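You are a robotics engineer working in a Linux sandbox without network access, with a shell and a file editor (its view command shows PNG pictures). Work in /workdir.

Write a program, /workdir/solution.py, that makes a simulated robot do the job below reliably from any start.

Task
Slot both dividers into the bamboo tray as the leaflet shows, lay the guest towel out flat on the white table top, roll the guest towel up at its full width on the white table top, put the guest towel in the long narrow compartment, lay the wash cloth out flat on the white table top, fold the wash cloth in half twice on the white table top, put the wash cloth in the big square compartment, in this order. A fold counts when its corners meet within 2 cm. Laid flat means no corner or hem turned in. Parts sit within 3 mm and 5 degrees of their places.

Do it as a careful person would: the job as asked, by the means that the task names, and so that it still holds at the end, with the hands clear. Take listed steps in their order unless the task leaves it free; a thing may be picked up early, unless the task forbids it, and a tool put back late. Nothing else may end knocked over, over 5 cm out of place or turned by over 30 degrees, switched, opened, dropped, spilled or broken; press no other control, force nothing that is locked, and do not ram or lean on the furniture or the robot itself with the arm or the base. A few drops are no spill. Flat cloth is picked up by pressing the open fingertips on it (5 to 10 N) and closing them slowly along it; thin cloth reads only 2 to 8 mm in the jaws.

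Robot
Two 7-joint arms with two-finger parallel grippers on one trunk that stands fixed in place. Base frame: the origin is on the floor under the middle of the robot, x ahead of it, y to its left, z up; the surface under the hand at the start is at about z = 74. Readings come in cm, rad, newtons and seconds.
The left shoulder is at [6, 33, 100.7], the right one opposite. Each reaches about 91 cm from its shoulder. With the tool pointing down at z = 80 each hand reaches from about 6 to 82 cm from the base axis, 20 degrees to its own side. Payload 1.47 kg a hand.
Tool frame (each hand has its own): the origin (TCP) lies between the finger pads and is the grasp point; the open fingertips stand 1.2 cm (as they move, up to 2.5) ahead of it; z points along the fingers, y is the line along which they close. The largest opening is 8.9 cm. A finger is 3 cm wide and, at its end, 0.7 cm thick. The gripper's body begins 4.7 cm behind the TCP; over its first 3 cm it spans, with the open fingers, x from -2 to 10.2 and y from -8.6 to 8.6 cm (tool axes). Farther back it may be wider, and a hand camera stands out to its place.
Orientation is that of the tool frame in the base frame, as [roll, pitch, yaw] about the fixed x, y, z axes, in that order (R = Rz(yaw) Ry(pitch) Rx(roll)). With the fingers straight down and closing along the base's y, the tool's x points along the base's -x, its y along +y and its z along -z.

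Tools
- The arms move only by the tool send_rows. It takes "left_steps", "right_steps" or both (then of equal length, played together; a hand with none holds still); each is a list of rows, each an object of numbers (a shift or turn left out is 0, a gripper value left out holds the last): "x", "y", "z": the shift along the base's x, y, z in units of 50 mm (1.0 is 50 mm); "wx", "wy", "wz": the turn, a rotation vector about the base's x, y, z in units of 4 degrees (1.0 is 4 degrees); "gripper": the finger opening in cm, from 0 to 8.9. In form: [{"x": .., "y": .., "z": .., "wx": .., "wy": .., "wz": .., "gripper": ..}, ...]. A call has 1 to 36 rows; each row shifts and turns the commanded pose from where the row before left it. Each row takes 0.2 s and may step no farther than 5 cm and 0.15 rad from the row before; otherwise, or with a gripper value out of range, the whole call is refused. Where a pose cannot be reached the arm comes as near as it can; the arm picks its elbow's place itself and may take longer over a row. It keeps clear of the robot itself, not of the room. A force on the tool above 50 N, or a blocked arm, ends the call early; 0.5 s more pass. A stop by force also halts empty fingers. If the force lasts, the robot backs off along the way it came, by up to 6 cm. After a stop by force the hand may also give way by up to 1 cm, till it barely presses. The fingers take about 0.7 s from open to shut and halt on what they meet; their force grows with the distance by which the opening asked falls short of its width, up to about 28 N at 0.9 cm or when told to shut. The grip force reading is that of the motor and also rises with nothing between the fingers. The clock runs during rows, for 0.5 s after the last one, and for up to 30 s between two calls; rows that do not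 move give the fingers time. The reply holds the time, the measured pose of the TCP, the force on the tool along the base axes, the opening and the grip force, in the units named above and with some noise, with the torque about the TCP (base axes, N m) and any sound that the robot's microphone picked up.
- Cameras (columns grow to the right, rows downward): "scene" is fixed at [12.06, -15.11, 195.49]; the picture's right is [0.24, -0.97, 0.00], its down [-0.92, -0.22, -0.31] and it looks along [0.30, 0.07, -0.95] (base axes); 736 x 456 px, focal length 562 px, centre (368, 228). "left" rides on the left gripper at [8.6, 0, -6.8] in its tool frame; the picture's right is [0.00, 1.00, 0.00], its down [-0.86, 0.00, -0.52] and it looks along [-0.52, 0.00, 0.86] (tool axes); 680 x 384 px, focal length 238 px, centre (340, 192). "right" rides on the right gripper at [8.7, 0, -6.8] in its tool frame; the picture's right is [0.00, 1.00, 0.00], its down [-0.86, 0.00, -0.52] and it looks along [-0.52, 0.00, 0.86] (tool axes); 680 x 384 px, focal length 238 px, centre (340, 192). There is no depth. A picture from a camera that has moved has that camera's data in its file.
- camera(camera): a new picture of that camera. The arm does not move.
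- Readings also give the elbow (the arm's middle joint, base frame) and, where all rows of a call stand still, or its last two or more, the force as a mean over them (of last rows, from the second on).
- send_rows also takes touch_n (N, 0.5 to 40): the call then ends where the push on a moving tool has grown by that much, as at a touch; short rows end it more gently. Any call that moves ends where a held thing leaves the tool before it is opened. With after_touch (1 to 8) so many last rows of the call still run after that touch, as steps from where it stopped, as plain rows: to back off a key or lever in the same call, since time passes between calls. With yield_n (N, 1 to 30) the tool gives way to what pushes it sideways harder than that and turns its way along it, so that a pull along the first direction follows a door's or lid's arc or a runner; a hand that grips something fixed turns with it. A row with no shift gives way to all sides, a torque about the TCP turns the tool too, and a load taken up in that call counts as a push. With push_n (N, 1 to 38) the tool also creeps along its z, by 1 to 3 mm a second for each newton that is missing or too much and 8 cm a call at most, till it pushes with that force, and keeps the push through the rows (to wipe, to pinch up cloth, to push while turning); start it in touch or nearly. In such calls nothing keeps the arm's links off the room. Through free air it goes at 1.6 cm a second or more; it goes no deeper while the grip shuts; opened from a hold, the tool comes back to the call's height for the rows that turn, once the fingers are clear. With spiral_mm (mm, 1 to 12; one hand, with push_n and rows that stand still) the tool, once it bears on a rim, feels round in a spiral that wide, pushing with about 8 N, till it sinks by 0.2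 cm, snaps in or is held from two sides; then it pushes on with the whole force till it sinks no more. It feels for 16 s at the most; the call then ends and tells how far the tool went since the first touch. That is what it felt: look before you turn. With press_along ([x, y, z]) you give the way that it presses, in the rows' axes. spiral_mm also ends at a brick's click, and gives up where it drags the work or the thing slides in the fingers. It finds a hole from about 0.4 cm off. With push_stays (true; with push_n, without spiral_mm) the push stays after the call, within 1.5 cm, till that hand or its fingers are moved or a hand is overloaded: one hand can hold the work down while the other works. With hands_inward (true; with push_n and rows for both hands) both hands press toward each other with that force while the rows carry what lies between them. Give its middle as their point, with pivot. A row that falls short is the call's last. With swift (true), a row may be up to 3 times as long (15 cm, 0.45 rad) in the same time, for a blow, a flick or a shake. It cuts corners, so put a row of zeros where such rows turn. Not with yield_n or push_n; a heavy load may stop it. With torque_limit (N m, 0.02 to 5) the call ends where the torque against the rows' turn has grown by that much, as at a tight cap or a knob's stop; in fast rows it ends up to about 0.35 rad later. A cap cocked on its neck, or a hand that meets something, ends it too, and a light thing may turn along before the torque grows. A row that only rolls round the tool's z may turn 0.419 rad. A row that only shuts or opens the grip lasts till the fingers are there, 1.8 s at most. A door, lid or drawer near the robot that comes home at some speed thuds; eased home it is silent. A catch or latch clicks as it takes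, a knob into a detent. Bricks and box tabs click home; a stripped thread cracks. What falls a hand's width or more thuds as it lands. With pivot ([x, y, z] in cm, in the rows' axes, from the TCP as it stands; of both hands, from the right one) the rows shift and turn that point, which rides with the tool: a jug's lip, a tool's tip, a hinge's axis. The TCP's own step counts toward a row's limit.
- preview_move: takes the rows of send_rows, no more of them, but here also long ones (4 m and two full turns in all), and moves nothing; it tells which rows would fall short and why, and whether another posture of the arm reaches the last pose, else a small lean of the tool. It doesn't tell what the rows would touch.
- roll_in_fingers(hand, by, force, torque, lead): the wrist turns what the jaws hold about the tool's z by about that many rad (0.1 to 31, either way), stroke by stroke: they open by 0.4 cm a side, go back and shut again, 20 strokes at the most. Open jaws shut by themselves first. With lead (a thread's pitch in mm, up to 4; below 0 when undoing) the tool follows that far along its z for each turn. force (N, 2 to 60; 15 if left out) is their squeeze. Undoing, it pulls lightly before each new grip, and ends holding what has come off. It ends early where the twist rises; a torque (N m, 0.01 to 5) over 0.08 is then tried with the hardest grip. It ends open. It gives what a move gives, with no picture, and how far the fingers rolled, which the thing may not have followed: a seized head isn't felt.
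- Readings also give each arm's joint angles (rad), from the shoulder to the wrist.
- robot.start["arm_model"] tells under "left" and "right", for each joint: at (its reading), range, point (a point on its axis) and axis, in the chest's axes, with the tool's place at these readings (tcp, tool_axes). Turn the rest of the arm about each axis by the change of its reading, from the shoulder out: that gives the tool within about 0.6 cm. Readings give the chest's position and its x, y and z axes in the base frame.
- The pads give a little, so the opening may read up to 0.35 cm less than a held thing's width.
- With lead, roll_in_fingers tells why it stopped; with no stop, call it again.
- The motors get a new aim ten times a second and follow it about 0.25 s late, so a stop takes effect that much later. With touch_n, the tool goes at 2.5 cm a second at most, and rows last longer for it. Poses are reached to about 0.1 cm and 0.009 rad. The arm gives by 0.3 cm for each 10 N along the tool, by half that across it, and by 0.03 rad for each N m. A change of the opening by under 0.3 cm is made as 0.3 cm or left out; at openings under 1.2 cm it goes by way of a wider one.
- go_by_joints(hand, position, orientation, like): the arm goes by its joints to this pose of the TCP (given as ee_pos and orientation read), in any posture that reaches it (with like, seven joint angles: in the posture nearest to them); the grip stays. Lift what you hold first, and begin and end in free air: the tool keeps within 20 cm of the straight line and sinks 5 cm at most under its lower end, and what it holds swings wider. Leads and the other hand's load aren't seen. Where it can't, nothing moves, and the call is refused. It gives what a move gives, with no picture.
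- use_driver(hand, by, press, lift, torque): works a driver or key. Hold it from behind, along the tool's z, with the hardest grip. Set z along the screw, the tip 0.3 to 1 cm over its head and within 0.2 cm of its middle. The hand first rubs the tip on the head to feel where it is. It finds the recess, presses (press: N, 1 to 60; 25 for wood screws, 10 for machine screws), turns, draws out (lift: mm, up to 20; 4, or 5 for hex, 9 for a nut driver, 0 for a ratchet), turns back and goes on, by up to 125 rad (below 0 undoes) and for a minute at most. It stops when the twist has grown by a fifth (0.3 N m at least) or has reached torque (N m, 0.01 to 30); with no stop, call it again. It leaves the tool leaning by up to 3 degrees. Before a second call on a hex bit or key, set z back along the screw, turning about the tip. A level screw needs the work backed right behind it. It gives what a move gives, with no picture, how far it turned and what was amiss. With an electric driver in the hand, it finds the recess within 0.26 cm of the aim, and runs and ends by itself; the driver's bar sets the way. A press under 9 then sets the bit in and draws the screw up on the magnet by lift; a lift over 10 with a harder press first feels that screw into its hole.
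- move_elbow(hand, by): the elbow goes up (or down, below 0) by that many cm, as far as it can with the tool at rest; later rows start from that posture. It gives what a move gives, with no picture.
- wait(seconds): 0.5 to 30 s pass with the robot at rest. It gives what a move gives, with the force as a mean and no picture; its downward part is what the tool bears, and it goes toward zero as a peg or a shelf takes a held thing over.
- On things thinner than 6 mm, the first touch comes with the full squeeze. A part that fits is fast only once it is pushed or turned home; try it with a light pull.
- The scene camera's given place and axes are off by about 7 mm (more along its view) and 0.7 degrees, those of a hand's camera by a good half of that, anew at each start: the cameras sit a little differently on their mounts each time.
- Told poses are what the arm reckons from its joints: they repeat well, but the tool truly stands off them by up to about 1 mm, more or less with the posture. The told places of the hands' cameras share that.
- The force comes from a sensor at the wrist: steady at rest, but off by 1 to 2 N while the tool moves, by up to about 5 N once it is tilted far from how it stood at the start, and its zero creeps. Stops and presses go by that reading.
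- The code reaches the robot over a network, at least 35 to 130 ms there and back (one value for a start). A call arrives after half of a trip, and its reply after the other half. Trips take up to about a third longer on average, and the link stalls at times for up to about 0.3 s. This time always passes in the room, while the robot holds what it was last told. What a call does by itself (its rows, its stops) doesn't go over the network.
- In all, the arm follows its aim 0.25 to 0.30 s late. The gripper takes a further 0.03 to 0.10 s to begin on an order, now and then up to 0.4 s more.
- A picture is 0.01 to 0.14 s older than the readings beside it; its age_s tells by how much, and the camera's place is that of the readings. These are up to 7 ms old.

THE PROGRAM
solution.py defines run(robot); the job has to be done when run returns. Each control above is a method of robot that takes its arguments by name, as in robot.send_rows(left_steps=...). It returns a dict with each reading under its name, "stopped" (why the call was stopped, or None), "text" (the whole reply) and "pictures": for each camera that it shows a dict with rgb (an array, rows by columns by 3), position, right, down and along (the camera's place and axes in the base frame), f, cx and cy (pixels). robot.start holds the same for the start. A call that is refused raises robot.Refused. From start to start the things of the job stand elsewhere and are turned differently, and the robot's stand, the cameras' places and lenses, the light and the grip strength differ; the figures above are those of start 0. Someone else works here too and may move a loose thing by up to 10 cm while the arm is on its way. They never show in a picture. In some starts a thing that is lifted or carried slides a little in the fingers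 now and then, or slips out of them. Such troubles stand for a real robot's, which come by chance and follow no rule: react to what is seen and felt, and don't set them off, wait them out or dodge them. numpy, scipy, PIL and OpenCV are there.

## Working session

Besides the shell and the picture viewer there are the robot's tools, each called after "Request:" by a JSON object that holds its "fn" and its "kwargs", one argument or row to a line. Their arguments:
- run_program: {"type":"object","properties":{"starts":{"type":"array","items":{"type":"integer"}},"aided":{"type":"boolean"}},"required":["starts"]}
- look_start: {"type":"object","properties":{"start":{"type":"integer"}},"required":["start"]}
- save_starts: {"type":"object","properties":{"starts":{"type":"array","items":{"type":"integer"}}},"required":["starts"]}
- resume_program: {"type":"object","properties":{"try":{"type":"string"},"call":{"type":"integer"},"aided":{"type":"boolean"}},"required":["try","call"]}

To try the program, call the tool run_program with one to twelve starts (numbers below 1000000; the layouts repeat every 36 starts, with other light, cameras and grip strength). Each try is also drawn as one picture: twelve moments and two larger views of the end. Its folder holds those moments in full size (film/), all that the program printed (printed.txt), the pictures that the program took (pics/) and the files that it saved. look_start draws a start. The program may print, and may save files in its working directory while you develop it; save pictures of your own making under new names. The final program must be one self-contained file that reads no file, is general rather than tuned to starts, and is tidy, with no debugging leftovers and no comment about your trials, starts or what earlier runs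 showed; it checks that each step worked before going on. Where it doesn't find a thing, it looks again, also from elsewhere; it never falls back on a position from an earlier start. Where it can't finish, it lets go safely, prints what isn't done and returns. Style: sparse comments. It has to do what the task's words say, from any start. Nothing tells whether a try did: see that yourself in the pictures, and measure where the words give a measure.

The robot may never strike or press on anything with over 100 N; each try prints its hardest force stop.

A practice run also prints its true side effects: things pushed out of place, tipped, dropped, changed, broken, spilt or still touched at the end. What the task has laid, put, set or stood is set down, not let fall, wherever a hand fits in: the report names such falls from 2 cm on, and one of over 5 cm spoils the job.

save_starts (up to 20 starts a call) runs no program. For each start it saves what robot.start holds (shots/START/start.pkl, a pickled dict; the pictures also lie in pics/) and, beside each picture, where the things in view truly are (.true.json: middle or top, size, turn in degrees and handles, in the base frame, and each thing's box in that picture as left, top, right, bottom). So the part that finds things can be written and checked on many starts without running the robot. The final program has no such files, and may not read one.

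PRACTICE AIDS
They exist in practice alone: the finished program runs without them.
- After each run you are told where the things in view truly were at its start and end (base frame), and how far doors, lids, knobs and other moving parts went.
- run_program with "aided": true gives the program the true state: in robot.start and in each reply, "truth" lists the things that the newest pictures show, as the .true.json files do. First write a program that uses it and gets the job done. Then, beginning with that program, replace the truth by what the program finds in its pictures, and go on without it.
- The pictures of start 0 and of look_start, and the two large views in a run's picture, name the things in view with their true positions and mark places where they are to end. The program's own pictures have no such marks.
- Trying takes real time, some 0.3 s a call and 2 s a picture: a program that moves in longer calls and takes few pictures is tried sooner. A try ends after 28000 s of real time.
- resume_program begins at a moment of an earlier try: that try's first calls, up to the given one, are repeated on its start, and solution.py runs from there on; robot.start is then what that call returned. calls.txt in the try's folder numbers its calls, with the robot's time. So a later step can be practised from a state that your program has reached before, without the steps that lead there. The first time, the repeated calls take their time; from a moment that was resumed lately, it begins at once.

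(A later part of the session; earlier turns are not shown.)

View /workdir/dev/a.png

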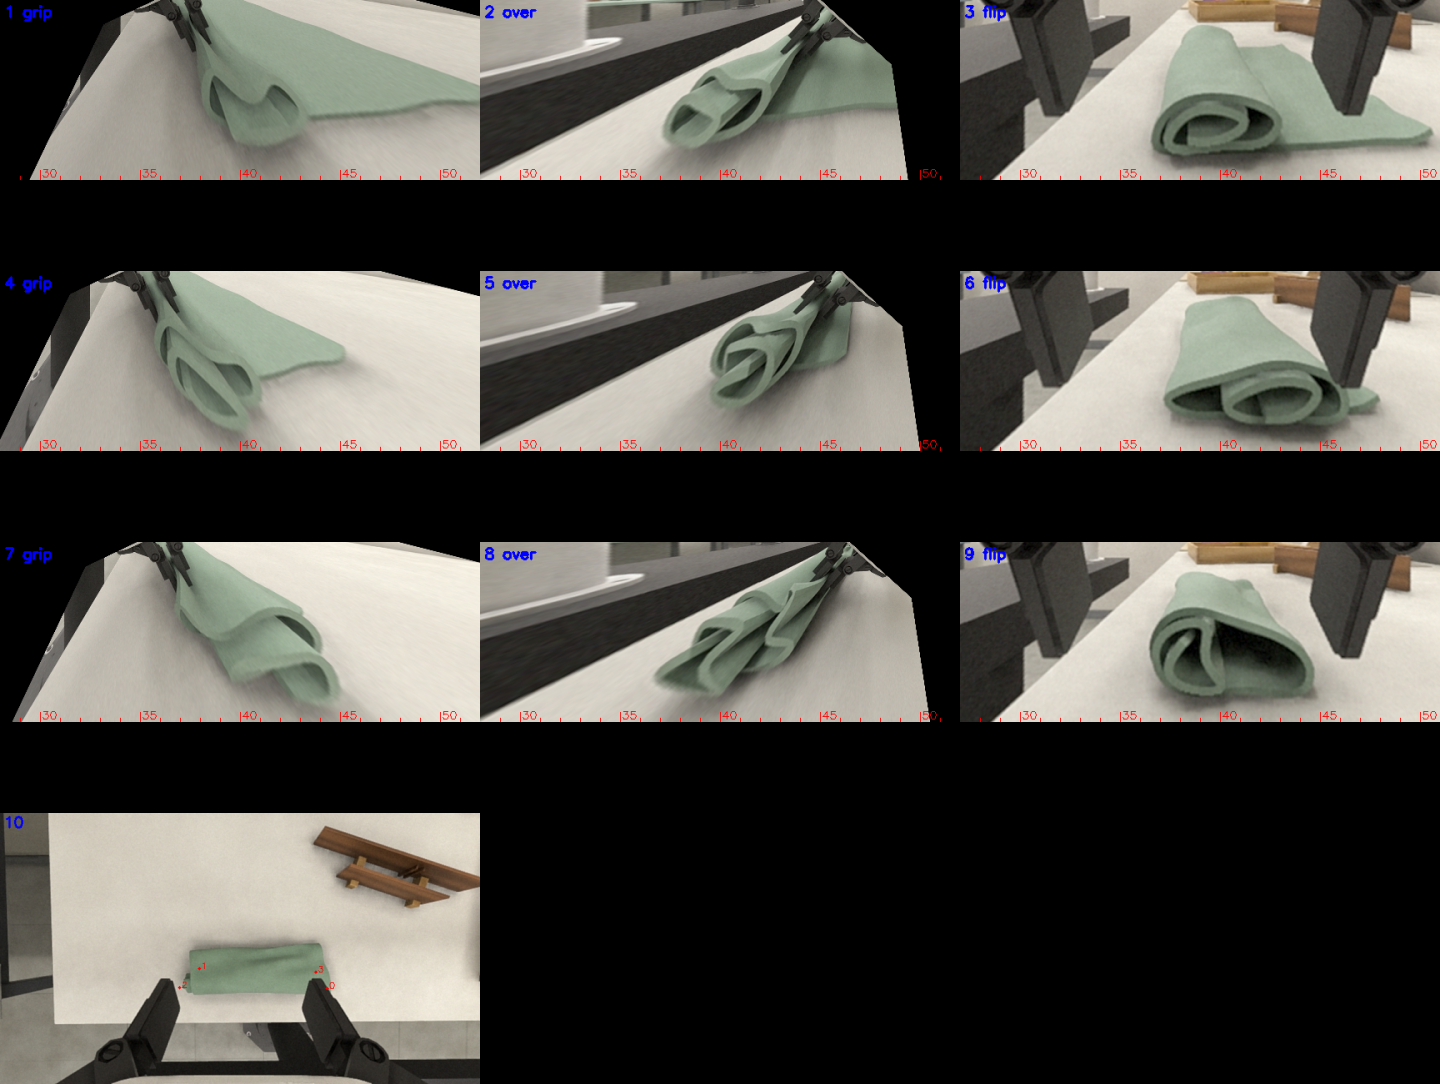

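```bash
cd /workdir; ls; ls runs | tail -30; cat src/core.py
```

```text
dev
pics
runs
shots
solution.py
src
start0
003_start0
004_start0
005_start0
006_start0
007_start0
007_start2
007_start5
007_start8
008_start0
009_start0
010_start0
011_start0
012_start0
013_start0
014_start0
015_start0
016_start0
017_start0
018_start0
019_start0
020_start0
import math

import cv2
import numpy as np
from scipy import ndimage, optimize
from scipy.spatial.transform import Rotation

HANDS = ("left", "right")
UP = np.array([0.0, 0.0, 1.0])
OPEN = 8.9


class Failed(Exception):
    pass


# ---------------------------------------------------------------- geometry

def vec(*v):
    return np.array(v, float)


def unit(v):
    v = np.asarray(v, float)
    return v / max(np.linalg.norm(v), 1e-9)


def norm(v):
    return float(np.linalg.norm(v))


def heading(a):
    return vec(math.cos(a), math.sin(a))


def angle(v):
    return math.atan2(v[1], v[0])


def perp(v):
    return vec(-v[1], v[0])


def wrap(a, period=2 * math.pi):
    return (a + period / 2) % period - period / 2


def at(xy, z):
    return vec(xy[0], xy[1], z)


def turn(rotvec):
    return Rotation.from_rotvec(rotvec).as_matrix()


def rotvec(R):
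    return Rotation.from_matrix(R).as_rotvec()


def down(yaw, lean=None):
    """Fingers down, camera toward `yaw`; `lean` tips the fingers that way by its length in rad."""
    c, s = math.cos(yaw), math.sin(yaw)
    R = np.array([[c, s, 0], [s, -c, 0], [0, 0, -1.0]])
    return R if lean is None else turn(vec(lean[1], -lean[0], 0)) @ R


def split(R):
    """The (yaw, lean) that `down` turns into R."""
    z = R[:, 2]
    lean = unit(z[:2]) * math.acos(np.clip(-z[2], -1, 1))
    return angle((turn(vec(-lean[1], lean[0], 0)) @ R)[:, 0]), lean


def project(pic, pts):
    d = np.asarray(pts, float) - pic["position"]
    depth = np.maximum(d @ pic["along"], 1e-3)
    return np.stack([pic["cx"] + pic["f"] * (d @ pic["right"]) / depth,
                     pic["cy"] + pic["f"] * (d @ pic["down"]) / depth], -1) - 0.5


def rays(pic, px):
    px = np.asarray(px, float) + 0.5
    return (pic["along"] + (px[..., :1] - pic["cx"]) / pic["f"] * pic["right"]
            + (px[..., 1:] - pic["cy"]) / pic["f"] * pic["down"])


def on_plane(pic, px, z):
    d = rays(pic, px)
    return pic["position"] + d * ((z - pic["position"][2]) / np.minimum(d[..., 2:], -1e-3))


# ---------------------------------------------------------------- arms

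def axis_turn(a, q):
    K = np.array([[0, -a[2], a[1]], [a[2], 0, -a[0]], [-a[1], a[0], 0]])
    return np.eye(3) + math.sin(q) * K + (1 - math.cos(q)) * K @ K


class Kinematics:
    def __init__(self, model, chest):
        self.q0 = np.array(model["at"])
        self.low, self.high = np.array(model["range"]).T
        self.points = np.array(model["point"]) + chest
        self.axes = np.array([unit(a) for a in model["axis"]])
        self.tcp = np.array(model["tcp"]) + chest
        self.tool = Rotation.from_matrix(np.array(model["tool_axes"]).T).as_matrix()
        self.shoulder = self.points[0]
        wrist = self.points[5]
        self.arm = norm(self.points[3] - self.shoulder) + norm(wrist - self.points[3])
        offset = self.tcp - wrist
        self.along = float(offset @ self.tool[:, 2])
        self.aside = math.sqrt(max(norm(offset) ** 2 - self.along ** 2, 0))

    def forward(self, q):
        R, t, points, axes = np.eye(3), np.zeros(3), [], []
        for p, a, dq in zip(self.points, self.axes, q - self.q0):
            points.append(R @ p + t)
            axes.append(R @ a)
            step = axis_turn(a, dq)
            t = t + R @ (p - step @ p)
            R = R @ step
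        return R @ self.tcp + t, R @ self.tool, np.array(points), np.array(axes)

    def slack(self, p, R):
        """How much farther the arm could stretch at this pose."""
        v = p - R[:, 2] * self.along - self.shoulder
        axial = float(v @ R[:, 2])
        radial = math.sqrt(max(v @ v - axial ** 2, 0))
        return self.arm - math.hypot(axial, radial - self.aside)


class Rig:
    """Both arms. A pose is [x, y, z, yaw, lean x, lean y, opening]."""

    def __init__(self, robot):
        self.robot = robot
        self.now = robot.start
        chest = np.array(self.now["chest position"])
        self.arms = {h: Kinematics(self.now["arm_model"][h], chest) for h in HANDS}
        self.grip = {h: min(self.now[h + "_grip_width"], OPEN) for h in HANDS}

    def tool(self, hand):
        return (np.array(self.now[hand + "_ee_pos"], float),
                Rotation.from_euler("xyz", self.now[hand + "_orientation"]).as_matrix())

    def bearing(self, hand, p):
        """The yaw at which the last joint stands near its middle."""
        return angle(np.asarray(p)[:2] - self.arms[hand].shoulder[:2]) + (0.2 if hand == "right" else -0.2)

    def pose(self, hand):
        p, R = self.tool(hand)
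        yaw, lean = split(R)
        q7 = self.now[hand + "_joint angles"][6]
        guess = self.bearing(hand, p) + (q7 if hand == "left" else -q7)
        return vec(*p, guess + wrap(yaw - guess), *lean, self.grip[hand])

    def width(self, hand):
        return self.now[hand + "_grip_width"]

    def force(self, hand):
        return np.array(self.now[hand + "_force"], float)

    def take(self, reply):
        self.now = {**self.now, **reply}
        return reply

    def rows(self, paths, speed):
        last = {h: self.pose(h) for h in paths}
        rows = {h: [] for h in paths}
        for k in range(len(next(iter(paths.values())))):
            count = 1
            for h in paths:
                d = paths[h][k] - last[h]
                count = max(count, norm(d[:3]) / min(speed * 0.2, 4.9),
                            (abs(d[3]) + norm(d[4:6])) / min(0.145, 0.03 + speed * 0.012))
            count = math.ceil(count - 1e-6)
            for h in paths:
                a, b = last[h], np.asarray(paths[h][k], float)
                for i in range(count):
                    u, v = a + (b - a) * i / count, a + (b - a) * (i + 1) / count
                    w = rotvec(down(v[3], v[4:6]) @ down(u[3], u[4:6]).T) / math.radians(4)
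                    d = (v - u)[:3] / 5
                    rows[h].append(dict(zip(("x", "y", "z", "wx", "wy", "wz", "gripper"),
                                            map(float, (*d, *w, np.clip(v[6], 0, OPEN))))))
                last[h] = b
        return rows

    def send(self, rows, **options):
        for k in range(0, len(next(iter(rows.values()))), 36):
            reply = self.take(self.robot.send_rows(**{h + "_steps": r[k:k + 36] for h, r in rows.items()}, **options))
            for h, r in rows.items():
                self.grip[h] = r[k:k + 36][-1].get("gripper", self.grip[h])
            short = [key for key in reply if "out of reach" in key]
            if reply["stopped"] or short:
                return reply["stopped"] or short[0]
        return None

    def move(self, paths, speed=22, **options):
        paths = {h: np.atleast_2d(np.asarray(p, float)) for h, p in paths.items()}
        return self.send(self.rows(paths, speed), **options)

    def picture(self, camera):
        return self.take(self.robot.camera(camera=camera))["pictures"][camera]


def tip_reach(opening):
    """How far the fingertips stand ahead of the TCP."""
    return float(np.interp(opening, [0, 2, 3, 4.5, 6, 7.5, OPEN], [2.5, 2.55, 2.5, 2.36, 2.1, 1.73, 1.23]))


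def pose(p, yaw, lean=(0, 0), grip=OPEN):
    return vec(*p, yaw, *lean, grip)


def moved(P, dx=0.0, dy=0.0, dz=0.0, grip=None):
    Q = P + vec(dx, dy, dz, 0, 0, 0, 0)
    if grip is not None:
        Q[6] = grip
    return Q
```

```bash
cd /workdir; cat dev/dv.py; cat dev/sheet.py; cat solution.py
```

```text
import sys; sys.path.insert(0,'/workdir/src')
from core import *
import pickle, time
from PIL import Image
np.set_printoptions(precision=2,suppress=True,linewidth=160)
def truth(rig):
    return {t['name']:t for t in rig.now.get('truth',[])}
def ortho(pic,x0,x1,y0,y1,z=74.2,s=10):
    xs=x1-(np.arange(int((x1-x0)*s))+.5)/s; ys=y1-(np.arange(int((y1-y0)*s))+.5)/s
    P=np.stack([*np.meshgrid(xs,ys,indexing='ij'),np.full((len(xs),len(ys)),z)],-1)
    uv=project(pic,P).astype(np.float32)
    return cv2.remap(pic['rgb'],uv[...,0],uv[...,1],cv2.INTER_CUBIC)
_n=[0]
def snap(rig,cam,tag='',names=('guest towel','wash cloth'),quiet=False):
    pic=rig.picture(cam); T=truth(rig)
    _n[0]+=1
    im=pic['rgb'].copy()
    for n in names:
        if n in T:
            for i,c in enumerate(T[n]['own_corners']):
                u=project(pic,vec(*c)); 
                if np.abs(u).max()<3000: cv2.circle(im,tuple(int(v) for v in u),2,(255,0,0),-1); cv2.putText(im,str(i),(int(u[0])+3,int(u[1])),0,.4,(255,0,0),1)
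    cv2.putText(im,f'{_n[0]} {tag}',(5,20),0,.7,(0,0,255),2)
    Image.fromarray(im).save(f's{_n[0]:02d}.png')
    pickle.dump(dict(pic=pic,now={k:v for k,v in rig.now.items() if k!='pictures'},tag=tag,cam=cam),open(f's{_n[0]:02d}.pkl','wb'))
    if not quiet and names[0] in T: print(_n[0],tag,{k:v for k,v in T[names[0]].items() if k not in('name','corners')})
    return pic
def st(rig,h,tag=''):
    print(tag,h,rig.pose(h),'w',rig.width(h),'F',rig.force(h),'t',rig.now['t'],(rig.now['stopped'] or '')[:45])
def pinch(rig,h,xy,yaw,w=4.0,lean=(0,0),push=7,z0=81):
    P=pose(at(xy,z0),yaw,lean,w)
    rig.move({h:[moved(P,dz=6),P]}); 
    rig.move({h:moved(P,dz=-10)},touch_n=4); st(rig,h,'touch')
    rig.send({h:[dict(gripper=float(g)) for g in [w,w,*np.linspace(w,0,8),0,0]]},push_n=push); st(rig,h,'shut')
def corners(rig,n='guest towel'):
    return np.array(truth(rig)[n]['own_corners'])
def sides(c): return np.round([norm(c[i]-c[(i+1)%4]) for i in range(4)],1)

_Rig=Rig
class Rig(_Rig):
    def __init__(self,robot):
        if 'arm_model' not in robot.start or 'left_ee_pos' not in robot.start:
            s=robot.wait(seconds=0.5); s['arm_model']=pickle.load(open('/workdir/shots/0/start.pkl','rb'))['arm_model']
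            robot.start=s
        super().__init__(robot)
        for h in HANDS:
            if self.now[h+'_grasp_force']>8: self.grip[h]=0.0
def pin(rig,spec,w=6.0,push=7,z0=80,hi=8,n=6):
    # spec: hand -> (xy,yaw,lean)
    P={h:pose(at(s[0],z0),s[1],s[2],w) for h,s in spec.items()}
    rig.move({h:[moved(p,dz=hi),p] for h,p in P.items()})
    for h,p in P.items():
        rig.move({h:moved(p,dz=76.0-z0)},touch_n=3)
    rig.send({h:[dict(gripper=float(g)) for g in [w,*np.linspace(w,0,n),0]] for h in P},push_n=push)
    for h in P: st(rig,h,'shut')
def cyaw(rig,h,xy,d,away=None):
    b=rig.bearing(h,xy); ys=[b+wrap(angle(d)+s*math.pi/2-b) for s in (1,-1)]
    if away is not None: return min(ys,key=lambda y:heading(y)@unit(away-xy)+(abs(y-b)>2.6)*9)
    return min(ys,key=lambda y:abs(y-b))
def both(rig): return rig.pose('left'),rig.pose('right')
def pairpose(mid,a,half,z,ya,yb,lean=(0,0),g=0):
    n=heading(a)
    return pose(at(mid+half*n,z),ya,lean,g),pose(at(mid-half*n,z),yb,lean,g)
def carry(rig,mid,a,half,z,ya,yb,lean=(0,0),speed=18,n=6,z1=None):
    L,R=both(rig); m0=(L[:2]+R[:2])/2; a0=angle(L[:2]-R[:2]); h0=norm(L[:2]-R[:2])/2
    ls,rs=[],[]
    for t in np.linspace(0,1,n+1)[1:]:
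        l,r=pairpose(m0+(mid-m0)*t,a0+wrap(a-a0)*t,h0+(half-h0)*t,L[2]+(z-L[2])*min(1,t*1.5),L[3]+(ya-L[3])*t,R[3]+(yb-R[3])*t)
        l[4:6]=L[4:6]+(vec(*lean)-L[4:6])*t; r[4:6]=R[4:6]+(vec(*lean)-R[4:6])*t
        ls.append(l); rs.append(r)
    rig.move({'left':ls,'right':rs},speed=speed)
def stretch(rig,upto=52):
    L,R=both(rig); n=unit(L[:3]-R[:3]); d=(upto-norm(L[:3]-R[:3]))/2
    rig.move({'left':moved(L,*(n*d)),'right':moved(R,*(-n*d))},speed=5,touch_n=3)
    L,R=both(rig); print('stretch',norm(L[:3]-R[:3]),rig.force('left'),rig.force('right'),rig.width('left'),rig.width('right'),rig.now['t'])
    return norm(L[:3]-R[:3])
def release(rig,w=5,up=8):
    L,R=both(rig)
    rig.move({h:[moved(P,grip=w/2),moved(P,grip=w),moved(P,grip=w),moved(P,dz=up,grip=w)] for h,P in zip(HANDS,(L,R))})
_send=_Rig.send
def _s(self,rows,**o):
    r=_send(self,rows,**o)
    if r and not ('touch_n' in o and 'as much as was asked' in r): print('STOP',self.now['t'],r[:230])
    return r
Rig.send=_s
D=math.radians
def two(rig,pts,ys=(30,14),speed=10,**o):
    # pts: (tip x, tip z, lean deg (fingers toward +x), grip); the point is the fingertip centre
    out={h:[] for h in HANDS}
    for x,z,l,g in pts:
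        ext=tipext(g)
        for h,y,yaw in zip(HANDS,ys,(90,-90)):
            out[h].append(pose((x-ext*math.sin(D(l)),y,z+ext*math.cos(D(l))),D(yaw),(D(l),0),g))
    return rig.move(out,speed=speed,**o)
def tipext(g): return float(np.interp(g,[0,2,3,4.5,6,7.5,8.9],[2.5,2.52,2.48,2.35,2.1,1.72,1.2]))
def side(rig,x,tag='',back=True):
    L=rig.pose('left')
    rig.move({'left':[moved(L,dz=5,grip=8.9),pose((x,47,86),D(90),(0,-.3))]})
    pic=snap(rig,'left',tag)
    im=np.array(Image.open(f's{_n[0]:02d}.png'))[::-1,::-1][134:384,140:540].copy(); cv2.putText(im,f'{_n[0]} {tag}',(5,20),0,.6,(0,0,255),2); Image.fromarray(im).save(f's{_n[0]:02d}.png')
    if back: rig.move({'left':[moved(L,dz=5)]})
def prof(rig,tag='',cam='left',yend=35.3,xr=(29,59),quiet=False):
    # rectified view on the vertical plane through the roll's end
    pic=rig.picture(cam); _n[0]+=1; s=24
    xs=xr[0]+(np.arange(int((xr[1]-xr[0])*s))+.5)/s; zs=82-(np.arange(9*s)+.5)/s
    X,Z=np.meshgrid(xs,zs); uv=project(pic,np.stack([X,np.full_like(X,yend),Z],-1)).astype(np.float32)
    im=cv2.remap(pic['rgb'],uv[...,0],uv[...,1],cv2.INTER_CUBIC)
    im=(255*(im/255.)**0.75).astype(np.uint8)
    for x in range(int(xr[0])+1,int(xr[1])):
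        u=int((x-xr[0])*s); cv2.line(im,(u,9*s-(12 if x%5==0 else 5)),(u,9*s),(255,0,0),1)
        if x%5==0: cv2.putText(im,str(x),(u+2,9*s-4),0,.45,(255,0,0),1)
    cv2.putText(im,f'{_n[0]} {tag}',(5,20),0,.6,(0,0,255),2); Image.fromarray(im).save(f's{_n[0]:02d}.png')
    pickle.dump(dict(pic=pic,now={k:v for k,v in rig.now.items() if k!='pictures'},tag=tag,cam=cam),open(f's{_n[0]:02d}.pkl','wb'))
    t=truth(rig).get('guest towel')
    if t and not quiet: print(_n[0],tag,t['top_z'],[(c[0],c[2]) for c in t['own_corners']],{k:v for k,v in t.items() if k not in('name','corners','centre','top_z','own_corners')},rig.width('left'))
def side(rig,x,tag='',**k):
    L=rig.pose('left')
    rig.move({'left':[moved(L,dz=3,grip=8.9),pose((x,38,84),D(90),(0,-.45)),pose((x,39,80.5),D(90),(0,-.45))]},speed=24)
    prof(rig,tag,**k)
    rig.move({'left':[pose((x,38,84),D(90),(0,-.45)),moved(L,dz=3)]},speed=24)
def palm(rig,pts,ys=(29.5,14.5),g=4,speed=6,lean=0,**o):
    out={h:[pose((x-tip_reach(g)*math.sin(D(lean)),y,z+tip_reach(g)*math.cos(D(lean))+1.5*abs(math.sin(D(lean)))),0,(D(lean),0),g) for x,z in pts] for h,y in zip(HANDS,ys)}
    return rig.move(out,speed=speed,**o)
def green(rgb):
    f=cv2.GaussianBlur(rgb,(0,0),1).astype(float)+4
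    return (np.log(f[...,1]/f[...,0])>0.06)
def side(rig,x,tag='',yend=35.3,**k):
    L=rig.pose('left')
    rig.move({'left':[moved(L,dz=3),pose((x,40,85),D(90),(0,-.3)),pose((x,40,80.5),D(90),(0,-.45))]},speed=24)
    pic=rig.picture('left') if 0 else None
    prof(rig,tag,yend=yend,xr=(round(x)-12,round(x)+12),**k)
    pic=rig.now['pictures']['left']; m=green(pic['rgb'])
    xs=np.arange(x-10,x+10,.05); nose=x+10
    for z in (74.5,74.9,75.3,75.7):
        uv=project(pic,np.stack([xs,0*xs+yend-.7,0*xs+z],-1)).round().astype(int)
        ok=(uv[:,0]>=0)&(uv[:,0]<680)&(uv[:,1]>=0)&(uv[:,1]<384); g=np.zeros(len(xs),bool); g[ok]=m[uv[ok,1],uv[ok,0]]
        if g.any(): nose=min(nose,xs[g.argmax()])
    rig.move({'left':[pose((x,40,85),D(90),(0,-.3)),moved(L,dz=3)]},speed=24)
    return nose
def jaw(xr,zr,l,g,real=None):
    # from the rear finger's inner tip edge to the middle between the tips
    w=g if real is None else real
    return (xr+w/2*math.cos(D(l)),zr+w/2*math.sin(D(l)),l,g)
import sys,glob,os,numpy as np,cv2
# sheet.py [run|last] cols width files...
runs=sorted(glob.glob('/workdir/runs/*'),key=os.path.getmtime)
run=sorted(glob.glob('/workdir/runs/*'))[-1] if sys.argv[1]=='last' else glob.glob(f'/workdir/runs/{sys.argv[1]}*')[0]
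cols=int(sys.argv[2]); w=int(sys.argv[3])
fs=[]
for p in sys.argv[4:] or ['s*.png']: fs+=sorted(glob.glob(run+'/'+p))
ims=[cv2.imread(f) for f in fs]
h=int(w*max(i.shape[0]/i.shape[1] for i in ims))
out=[]
for i in ims:
    s=w/i.shape[1]; j=cv2.resize(i,(w,int(i.shape[0]*s)),interpolation=cv2.INTER_AREA if s<1 else cv2.INTER_CUBIC)
    o=np.zeros((h,w,3),np.uint8); o[:j.shape[0]]=j[:h]; out.append(o)
while len(out)%cols: out.append(np.zeros((h,w,3),np.uint8))
cv2.imwrite('/workdir/dev/a.png',np.vstack([np.hstack(out[i:i+cols]) for i in range(0,len(out),cols)]))
print(run,len(fs))
import sys; sys.path.insert(0,'/workdir/dev')
from dv import *
def flip(rig,xn,b,h,l0=25,g=4.0,back=5,extra=1.0):
    zr=74.1+.7*math.sin(D(l0)); gs=0.4*(h/0.75)
    two(rig,[jaw(xn-1.5,80,l0,g),jaw(xn-1,zr,l0,g),jaw(xn-.1,zr,l0,g)],speed=15)
    pts=[]
    for gg in np.linspace(g,0,9)[1:]:
        w=max(gg,gs); pts.append(jaw(xn-.1+(g-w)*.3,max(zr,74.1+gs*.8-w*math.sin(D(l0))),l0,gg,w))
    two(rig,pts+[pts[-1]]*2,speed=15); prof(rig,'grip',xr=(28,52))
    r=b-1.6+extra; px=xn+b-back
    two(rig,[(xn+1-back*.3,74.6+r*.7,10,0),(px,74.8+r,-15,0),(px+r*.7,75+r*.7,-35,0),(px+r+.5,75.3+gs*.4,-42,0)],speed=8); prof(rig,'over',xr=(28,52))
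    x,z=px+r+.5,75.4+gs*.4
    two(rig,[(x,z,-42,gs+.6),(x,z,-42,gs+.6),(x+2.2,z+.6,-42,gs+.6)],speed=6)
    two(rig,[(x+3.5,z+2,-25,gs+.6),(x+3,82,0,3)],speed=12)
def run(robot):
    rig=Rig(robot); t0=time.time()
    x=38.45
    for b,h,g in ((6,2.9,5),(6.5,3.3,5.5),(7,3.6,6)):
        flip(rig,x,b,h,g=g,back=b+(x-35),extra=.3)
        x=side(rig,39,'flip'); print(x)
    rig.move({'left':pose((42,24,100),0,(.54,0)),'right':pose((40,-15,100),0)})
    snap(rig,'left')
    print(time.time()-t0)
```

View /workdir/start0/pics/000_scene.png

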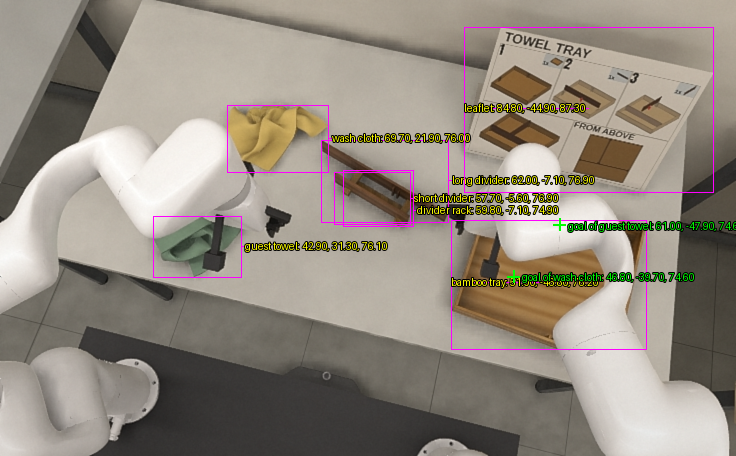

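```bash
cd /workdir; cat shots/0/pics/*scene*.true.json; ls shots/0/pics; ls runs/020_start0; python3 dev/sheet.py last 3 520
```

```text
{"time_s": 0.0, "things": [{"name": "bamboo tray", "centre": [51.0, -46.8, 76.2], "size": [30.8, 34.2, 4.5], "yaw": 173.0, "tilt": 0, "foot_top_z": [74.0, 78.5], "box": [451, 220, 646, 349]}, {"name": "long divider", "centre": [62.0, -7.1, 76.9], "size": [32.8, 1.4, 5.0], "yaw": -108.0, "tilt": 0, "foot_top_z": [74.4, 79.4], "box": [321, 140, 448, 222]}, {"name": "short divider", "centre": [57.7, -5.6, 76.9], "size": [19.3, 0.6, 5.0], "yaw": -108.0, "tilt": 0, "foot_top_z": [74.4, 79.4], "box": [334, 172, 410, 224]}, {"name": "guest towel", "centre": [42.9, 31.3, 76.1], "corners": [[55.5, 27.5, 74.6], [41.1, 42.5, 74.8], [31.7, 27.8, 74.5], [54.7, 21.0, 74.8]], "top_z": 79.8, "own_corners": [[31.7, 27.8, 74.5], [45.3, 20.8, 76.9], [54.7, 21.0, 74.8], [34.2, 34.5, 78.6]], "lies_open": 0.29, "box": [153, 216, 241, 277]}, {"name": "white table top", "top": [64.0, -5.0, 74.0], "size": [138.0, 68.0], "yaw": -90.0}, {"name": "long narrow compartment", "top": [61.0, -47.9, 74.6], "size": [9.5, 33.0], "yaw": 173.0}, {"name": "wash cloth", "centre": [69.7, 21.9, 76.0], "corners": [[74.3, 9.0, 74.3], [72.8, 32.5, 74.3], [60.7, 26.7, 75.3], [59.4, 19.0, 74.8]], "top_z": 79.4, "own_corners": [[74.3, 9.0, 74.3], [72.3, 23.0, 74.3], [72.8, 32.5, 74.3], [59.4, 19.0, 74.8]], "lies_open": 0.32, "box": [227, 105, 328, 172]}, {"name": "big square compartment", "top": [46.8, -39.7, 74.6], "size": [19.5, 20.0], "yaw": 173.0}, {"name": "divider rack", "centre": [59.8, -7.1, 74.9], "size": [15.1, 8.0, 1.8], "yaw": -108.0, "tilt": 0, "foot_top_z": [74.0, 75.8], "box": [343, 170, 413, 226]}, {"name": "leaflet", "centre": [84.8, -44.9, 87.3], "size": [42.0, 19.3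, 26.5], "yaw": -91.0, "tilt": 0, "foot_top_z": [74.0, 100.5], "box": [464, 27, 713, 192]}]}000_left.json
000_left.png
000_left.true.json
000_right.json
000_right.png
000_right.true.json
000_scene.json
000_scene.png
000_scene.true.json
calls.txt
film
film.png
pics
printed.txt
s01.pkl
s01.png
s02.pkl
s02.png
s03.pkl
s03.png
s04.pkl
s04.png
s05.pkl
s05.png
s06.pkl
s06.png
s07.pkl
s07.png
s08.pkl
s08.png
s09.pkl
s09.png
s10.pkl
s10.png
solution.py
/workdir/runs/020_start0 10
```

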